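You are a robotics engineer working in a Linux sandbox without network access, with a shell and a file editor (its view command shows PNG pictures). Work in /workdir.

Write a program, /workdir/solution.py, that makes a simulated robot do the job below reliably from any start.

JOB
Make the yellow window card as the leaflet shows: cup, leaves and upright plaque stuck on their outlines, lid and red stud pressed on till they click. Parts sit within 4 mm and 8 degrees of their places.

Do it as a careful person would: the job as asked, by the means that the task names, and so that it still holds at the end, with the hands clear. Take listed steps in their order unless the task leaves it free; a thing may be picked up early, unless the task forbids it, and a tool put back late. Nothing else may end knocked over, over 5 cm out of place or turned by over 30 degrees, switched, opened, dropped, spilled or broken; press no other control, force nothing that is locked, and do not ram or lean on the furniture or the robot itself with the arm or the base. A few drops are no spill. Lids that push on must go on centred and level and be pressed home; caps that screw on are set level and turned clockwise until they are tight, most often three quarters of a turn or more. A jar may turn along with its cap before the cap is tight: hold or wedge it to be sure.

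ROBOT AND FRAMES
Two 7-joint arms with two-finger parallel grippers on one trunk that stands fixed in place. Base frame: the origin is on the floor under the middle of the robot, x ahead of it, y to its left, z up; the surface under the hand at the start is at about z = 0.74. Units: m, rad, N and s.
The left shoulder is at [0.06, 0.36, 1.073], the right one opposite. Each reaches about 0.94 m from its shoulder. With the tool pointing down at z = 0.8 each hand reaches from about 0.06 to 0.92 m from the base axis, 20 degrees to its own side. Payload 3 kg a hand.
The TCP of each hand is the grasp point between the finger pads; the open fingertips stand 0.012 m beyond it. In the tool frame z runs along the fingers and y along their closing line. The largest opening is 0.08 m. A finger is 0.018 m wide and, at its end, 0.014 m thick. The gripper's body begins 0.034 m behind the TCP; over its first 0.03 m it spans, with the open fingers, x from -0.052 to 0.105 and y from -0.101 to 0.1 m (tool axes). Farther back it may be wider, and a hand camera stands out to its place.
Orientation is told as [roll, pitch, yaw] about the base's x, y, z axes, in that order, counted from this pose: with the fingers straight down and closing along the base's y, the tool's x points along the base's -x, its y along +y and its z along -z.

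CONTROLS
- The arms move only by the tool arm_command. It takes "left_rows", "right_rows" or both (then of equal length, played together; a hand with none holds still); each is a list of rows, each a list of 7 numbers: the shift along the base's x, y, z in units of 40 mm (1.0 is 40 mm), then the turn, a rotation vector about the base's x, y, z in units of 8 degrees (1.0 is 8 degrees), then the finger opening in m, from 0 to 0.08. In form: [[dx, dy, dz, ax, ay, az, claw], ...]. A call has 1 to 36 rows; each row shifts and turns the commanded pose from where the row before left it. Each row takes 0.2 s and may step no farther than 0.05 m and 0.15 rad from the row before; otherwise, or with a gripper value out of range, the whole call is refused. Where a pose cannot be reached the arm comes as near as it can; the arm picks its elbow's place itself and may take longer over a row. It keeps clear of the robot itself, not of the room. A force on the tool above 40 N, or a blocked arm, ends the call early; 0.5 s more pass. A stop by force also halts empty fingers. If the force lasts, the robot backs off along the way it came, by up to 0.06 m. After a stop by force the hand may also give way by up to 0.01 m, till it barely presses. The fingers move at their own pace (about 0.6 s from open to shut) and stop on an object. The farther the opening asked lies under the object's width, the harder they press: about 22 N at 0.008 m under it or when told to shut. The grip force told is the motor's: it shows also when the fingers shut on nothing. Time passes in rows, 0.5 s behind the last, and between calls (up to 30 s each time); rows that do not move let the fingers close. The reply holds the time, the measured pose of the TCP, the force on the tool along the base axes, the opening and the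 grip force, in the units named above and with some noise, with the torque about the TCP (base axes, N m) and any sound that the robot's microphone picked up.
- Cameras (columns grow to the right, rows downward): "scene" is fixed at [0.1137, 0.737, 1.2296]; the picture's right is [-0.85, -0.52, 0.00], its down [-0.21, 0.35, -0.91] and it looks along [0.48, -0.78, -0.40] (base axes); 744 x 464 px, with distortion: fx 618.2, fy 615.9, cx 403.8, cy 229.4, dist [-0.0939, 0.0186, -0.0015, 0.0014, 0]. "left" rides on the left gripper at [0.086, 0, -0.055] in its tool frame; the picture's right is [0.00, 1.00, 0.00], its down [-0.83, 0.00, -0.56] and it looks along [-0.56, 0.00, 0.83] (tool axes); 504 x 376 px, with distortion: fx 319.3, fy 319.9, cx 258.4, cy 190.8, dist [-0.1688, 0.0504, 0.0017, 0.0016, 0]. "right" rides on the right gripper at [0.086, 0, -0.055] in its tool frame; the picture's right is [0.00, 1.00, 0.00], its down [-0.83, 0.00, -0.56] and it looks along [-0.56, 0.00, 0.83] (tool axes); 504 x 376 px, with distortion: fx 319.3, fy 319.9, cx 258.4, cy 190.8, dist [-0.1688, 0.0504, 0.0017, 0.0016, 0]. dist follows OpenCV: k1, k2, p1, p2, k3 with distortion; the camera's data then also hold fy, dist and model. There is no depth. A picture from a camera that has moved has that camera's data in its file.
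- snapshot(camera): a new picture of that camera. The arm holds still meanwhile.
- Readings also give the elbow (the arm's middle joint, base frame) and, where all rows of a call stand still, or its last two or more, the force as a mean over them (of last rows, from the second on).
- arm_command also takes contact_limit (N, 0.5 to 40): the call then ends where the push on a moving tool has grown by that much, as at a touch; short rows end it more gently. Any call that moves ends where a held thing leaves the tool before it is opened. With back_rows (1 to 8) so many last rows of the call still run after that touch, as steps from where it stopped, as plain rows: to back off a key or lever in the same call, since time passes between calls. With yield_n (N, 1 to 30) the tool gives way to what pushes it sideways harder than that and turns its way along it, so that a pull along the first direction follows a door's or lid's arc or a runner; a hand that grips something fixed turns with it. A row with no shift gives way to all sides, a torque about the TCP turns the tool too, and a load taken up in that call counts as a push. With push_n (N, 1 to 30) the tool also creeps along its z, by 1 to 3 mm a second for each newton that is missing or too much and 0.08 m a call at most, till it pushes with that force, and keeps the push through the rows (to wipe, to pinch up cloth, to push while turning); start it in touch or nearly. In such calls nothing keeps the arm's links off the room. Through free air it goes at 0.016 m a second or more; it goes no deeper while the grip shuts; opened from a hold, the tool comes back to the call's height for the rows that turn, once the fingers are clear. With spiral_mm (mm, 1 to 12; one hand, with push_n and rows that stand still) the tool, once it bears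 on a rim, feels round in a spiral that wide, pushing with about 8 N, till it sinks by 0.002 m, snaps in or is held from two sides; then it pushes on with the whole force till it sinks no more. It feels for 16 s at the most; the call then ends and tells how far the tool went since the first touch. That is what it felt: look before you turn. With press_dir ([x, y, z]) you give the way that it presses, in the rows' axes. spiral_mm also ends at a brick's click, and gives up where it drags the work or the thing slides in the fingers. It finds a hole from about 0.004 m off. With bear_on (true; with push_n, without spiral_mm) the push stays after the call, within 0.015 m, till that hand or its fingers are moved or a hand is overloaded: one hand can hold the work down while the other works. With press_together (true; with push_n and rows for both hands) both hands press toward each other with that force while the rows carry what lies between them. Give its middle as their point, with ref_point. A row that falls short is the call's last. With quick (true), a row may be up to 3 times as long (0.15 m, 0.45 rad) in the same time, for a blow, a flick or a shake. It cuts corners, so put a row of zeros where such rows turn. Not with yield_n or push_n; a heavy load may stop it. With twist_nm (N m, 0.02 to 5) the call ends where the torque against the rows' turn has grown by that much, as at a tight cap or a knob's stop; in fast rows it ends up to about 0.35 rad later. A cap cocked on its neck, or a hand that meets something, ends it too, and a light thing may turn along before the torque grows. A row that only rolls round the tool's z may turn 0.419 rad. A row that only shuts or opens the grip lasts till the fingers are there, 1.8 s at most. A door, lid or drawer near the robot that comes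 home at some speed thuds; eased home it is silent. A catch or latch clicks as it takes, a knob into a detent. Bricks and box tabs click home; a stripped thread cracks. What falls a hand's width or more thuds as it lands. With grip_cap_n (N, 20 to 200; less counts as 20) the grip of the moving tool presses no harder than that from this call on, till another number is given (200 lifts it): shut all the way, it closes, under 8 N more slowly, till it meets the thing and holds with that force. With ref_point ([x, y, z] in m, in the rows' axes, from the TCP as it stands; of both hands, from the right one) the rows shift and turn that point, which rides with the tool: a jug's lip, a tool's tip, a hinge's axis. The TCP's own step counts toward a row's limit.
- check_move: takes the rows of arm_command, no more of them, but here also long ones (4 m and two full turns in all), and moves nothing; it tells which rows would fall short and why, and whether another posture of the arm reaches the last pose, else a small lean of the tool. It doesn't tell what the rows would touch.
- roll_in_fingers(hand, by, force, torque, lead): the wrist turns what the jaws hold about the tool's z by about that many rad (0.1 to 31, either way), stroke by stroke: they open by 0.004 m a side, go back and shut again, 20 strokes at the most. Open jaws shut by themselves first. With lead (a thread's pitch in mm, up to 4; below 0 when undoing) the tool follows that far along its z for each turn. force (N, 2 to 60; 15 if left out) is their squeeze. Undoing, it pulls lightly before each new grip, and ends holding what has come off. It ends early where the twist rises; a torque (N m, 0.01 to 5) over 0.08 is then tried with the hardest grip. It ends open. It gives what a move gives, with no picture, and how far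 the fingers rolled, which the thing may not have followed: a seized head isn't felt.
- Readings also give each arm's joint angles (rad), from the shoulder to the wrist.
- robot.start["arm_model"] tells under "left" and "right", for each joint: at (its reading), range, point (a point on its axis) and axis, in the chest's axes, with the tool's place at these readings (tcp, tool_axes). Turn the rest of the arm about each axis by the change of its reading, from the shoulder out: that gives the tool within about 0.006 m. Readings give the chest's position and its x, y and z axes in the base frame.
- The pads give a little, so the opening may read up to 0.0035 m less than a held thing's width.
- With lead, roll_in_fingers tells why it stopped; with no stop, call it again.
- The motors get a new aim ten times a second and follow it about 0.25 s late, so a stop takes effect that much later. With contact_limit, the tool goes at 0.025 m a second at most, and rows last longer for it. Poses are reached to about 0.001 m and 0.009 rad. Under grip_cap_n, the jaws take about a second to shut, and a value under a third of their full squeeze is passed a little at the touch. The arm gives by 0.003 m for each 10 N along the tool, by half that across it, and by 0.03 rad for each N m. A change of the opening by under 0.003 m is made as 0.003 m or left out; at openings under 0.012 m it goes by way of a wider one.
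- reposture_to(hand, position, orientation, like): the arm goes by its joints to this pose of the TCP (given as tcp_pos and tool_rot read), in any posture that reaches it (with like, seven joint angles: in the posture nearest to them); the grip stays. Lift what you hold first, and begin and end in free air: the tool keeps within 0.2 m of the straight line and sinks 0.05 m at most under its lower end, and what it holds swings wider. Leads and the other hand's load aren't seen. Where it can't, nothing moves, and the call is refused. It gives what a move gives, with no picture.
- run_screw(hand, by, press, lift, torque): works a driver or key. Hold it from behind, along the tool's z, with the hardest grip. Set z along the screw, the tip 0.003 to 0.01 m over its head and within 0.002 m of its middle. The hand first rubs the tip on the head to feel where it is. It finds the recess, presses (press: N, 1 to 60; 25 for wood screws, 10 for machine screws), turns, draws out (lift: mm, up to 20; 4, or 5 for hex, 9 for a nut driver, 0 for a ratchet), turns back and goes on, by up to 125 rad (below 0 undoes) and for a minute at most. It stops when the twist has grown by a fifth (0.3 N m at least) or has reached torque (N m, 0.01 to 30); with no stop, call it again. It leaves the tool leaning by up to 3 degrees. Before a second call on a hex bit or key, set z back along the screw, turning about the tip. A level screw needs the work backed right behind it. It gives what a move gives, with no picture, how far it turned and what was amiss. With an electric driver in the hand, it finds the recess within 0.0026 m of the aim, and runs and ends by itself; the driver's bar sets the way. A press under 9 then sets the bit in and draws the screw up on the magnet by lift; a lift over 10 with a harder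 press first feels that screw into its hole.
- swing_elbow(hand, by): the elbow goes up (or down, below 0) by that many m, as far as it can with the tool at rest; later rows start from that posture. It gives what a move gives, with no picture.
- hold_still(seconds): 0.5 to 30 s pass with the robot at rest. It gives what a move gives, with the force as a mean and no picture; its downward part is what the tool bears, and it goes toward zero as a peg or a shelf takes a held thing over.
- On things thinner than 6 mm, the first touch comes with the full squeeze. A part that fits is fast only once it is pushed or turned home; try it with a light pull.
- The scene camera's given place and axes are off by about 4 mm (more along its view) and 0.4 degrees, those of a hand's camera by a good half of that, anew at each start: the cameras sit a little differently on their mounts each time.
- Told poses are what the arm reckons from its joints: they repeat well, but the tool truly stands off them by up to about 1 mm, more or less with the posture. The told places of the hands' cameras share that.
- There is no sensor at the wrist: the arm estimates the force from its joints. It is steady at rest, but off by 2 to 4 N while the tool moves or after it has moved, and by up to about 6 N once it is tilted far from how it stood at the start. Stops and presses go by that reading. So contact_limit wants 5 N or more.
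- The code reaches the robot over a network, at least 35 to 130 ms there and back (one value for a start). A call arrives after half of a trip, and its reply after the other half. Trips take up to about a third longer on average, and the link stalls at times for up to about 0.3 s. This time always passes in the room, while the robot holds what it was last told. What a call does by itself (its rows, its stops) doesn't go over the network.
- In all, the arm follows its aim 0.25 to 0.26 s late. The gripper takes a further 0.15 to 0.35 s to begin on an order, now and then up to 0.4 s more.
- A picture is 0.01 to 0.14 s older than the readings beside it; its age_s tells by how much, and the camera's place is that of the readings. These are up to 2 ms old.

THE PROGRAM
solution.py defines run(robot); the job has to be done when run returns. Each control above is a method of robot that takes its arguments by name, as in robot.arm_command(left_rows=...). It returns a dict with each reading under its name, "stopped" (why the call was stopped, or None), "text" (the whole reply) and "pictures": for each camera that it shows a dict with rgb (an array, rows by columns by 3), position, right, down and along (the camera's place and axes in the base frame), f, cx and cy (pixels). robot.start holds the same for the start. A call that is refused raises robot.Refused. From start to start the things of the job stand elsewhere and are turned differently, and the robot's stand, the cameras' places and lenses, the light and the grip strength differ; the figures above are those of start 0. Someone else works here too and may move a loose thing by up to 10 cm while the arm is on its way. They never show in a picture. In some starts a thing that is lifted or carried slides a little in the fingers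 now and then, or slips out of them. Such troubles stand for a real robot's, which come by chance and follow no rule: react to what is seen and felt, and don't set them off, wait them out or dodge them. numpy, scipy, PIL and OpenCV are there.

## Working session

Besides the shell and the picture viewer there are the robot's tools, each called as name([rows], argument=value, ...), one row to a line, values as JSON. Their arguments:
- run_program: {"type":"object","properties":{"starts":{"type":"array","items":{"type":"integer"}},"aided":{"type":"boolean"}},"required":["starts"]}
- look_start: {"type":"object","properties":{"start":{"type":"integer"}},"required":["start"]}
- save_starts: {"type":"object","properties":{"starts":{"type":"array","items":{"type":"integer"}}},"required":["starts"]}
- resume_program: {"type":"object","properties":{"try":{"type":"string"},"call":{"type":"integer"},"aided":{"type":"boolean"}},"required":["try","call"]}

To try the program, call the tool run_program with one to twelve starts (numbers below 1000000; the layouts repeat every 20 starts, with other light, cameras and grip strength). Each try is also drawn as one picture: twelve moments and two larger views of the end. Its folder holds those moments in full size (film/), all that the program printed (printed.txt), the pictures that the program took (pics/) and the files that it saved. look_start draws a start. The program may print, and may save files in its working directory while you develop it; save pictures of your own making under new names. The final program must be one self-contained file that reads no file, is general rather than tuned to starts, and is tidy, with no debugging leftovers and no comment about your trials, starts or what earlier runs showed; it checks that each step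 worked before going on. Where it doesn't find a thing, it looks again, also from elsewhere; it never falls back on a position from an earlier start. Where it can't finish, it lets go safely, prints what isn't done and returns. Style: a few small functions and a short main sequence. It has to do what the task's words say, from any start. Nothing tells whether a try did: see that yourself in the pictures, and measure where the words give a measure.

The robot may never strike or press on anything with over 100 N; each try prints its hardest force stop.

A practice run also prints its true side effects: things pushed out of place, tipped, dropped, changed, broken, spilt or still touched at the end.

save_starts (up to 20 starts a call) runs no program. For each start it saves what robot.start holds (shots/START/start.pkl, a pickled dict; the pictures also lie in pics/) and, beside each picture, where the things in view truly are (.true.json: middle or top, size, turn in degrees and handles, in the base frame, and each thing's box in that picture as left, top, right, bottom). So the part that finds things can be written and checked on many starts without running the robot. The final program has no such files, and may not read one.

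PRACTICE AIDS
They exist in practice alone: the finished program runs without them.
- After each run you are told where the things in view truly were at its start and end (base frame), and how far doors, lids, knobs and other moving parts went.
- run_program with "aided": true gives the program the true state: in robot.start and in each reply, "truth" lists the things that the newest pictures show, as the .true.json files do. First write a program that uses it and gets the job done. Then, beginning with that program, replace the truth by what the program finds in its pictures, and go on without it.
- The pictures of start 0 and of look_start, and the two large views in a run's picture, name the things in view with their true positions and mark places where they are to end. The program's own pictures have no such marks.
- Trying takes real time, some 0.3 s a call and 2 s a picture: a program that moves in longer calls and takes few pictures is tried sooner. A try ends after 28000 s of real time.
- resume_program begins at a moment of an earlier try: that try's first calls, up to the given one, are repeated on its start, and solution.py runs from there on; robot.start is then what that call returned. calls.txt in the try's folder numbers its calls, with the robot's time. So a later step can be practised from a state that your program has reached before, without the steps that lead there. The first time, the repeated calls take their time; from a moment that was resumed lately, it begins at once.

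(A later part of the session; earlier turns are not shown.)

View /tmp/a.png

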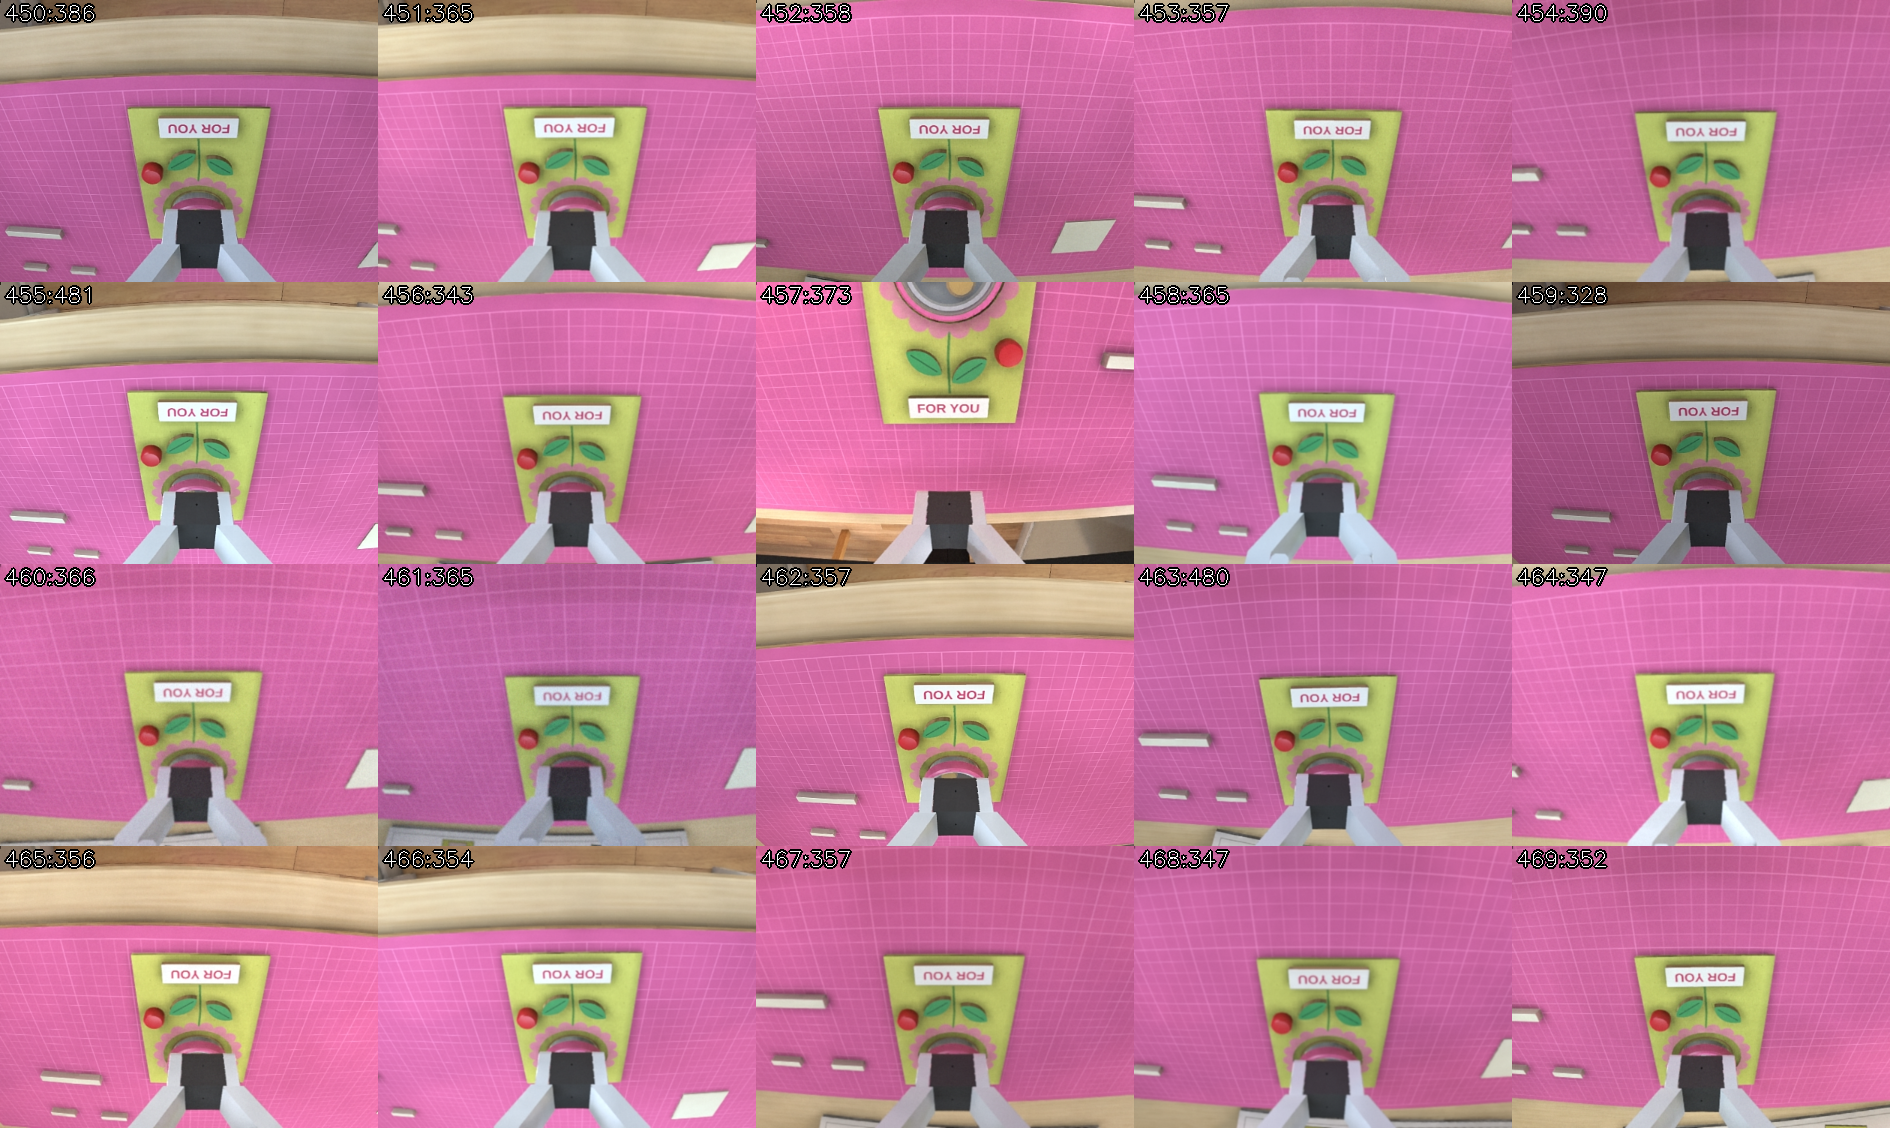

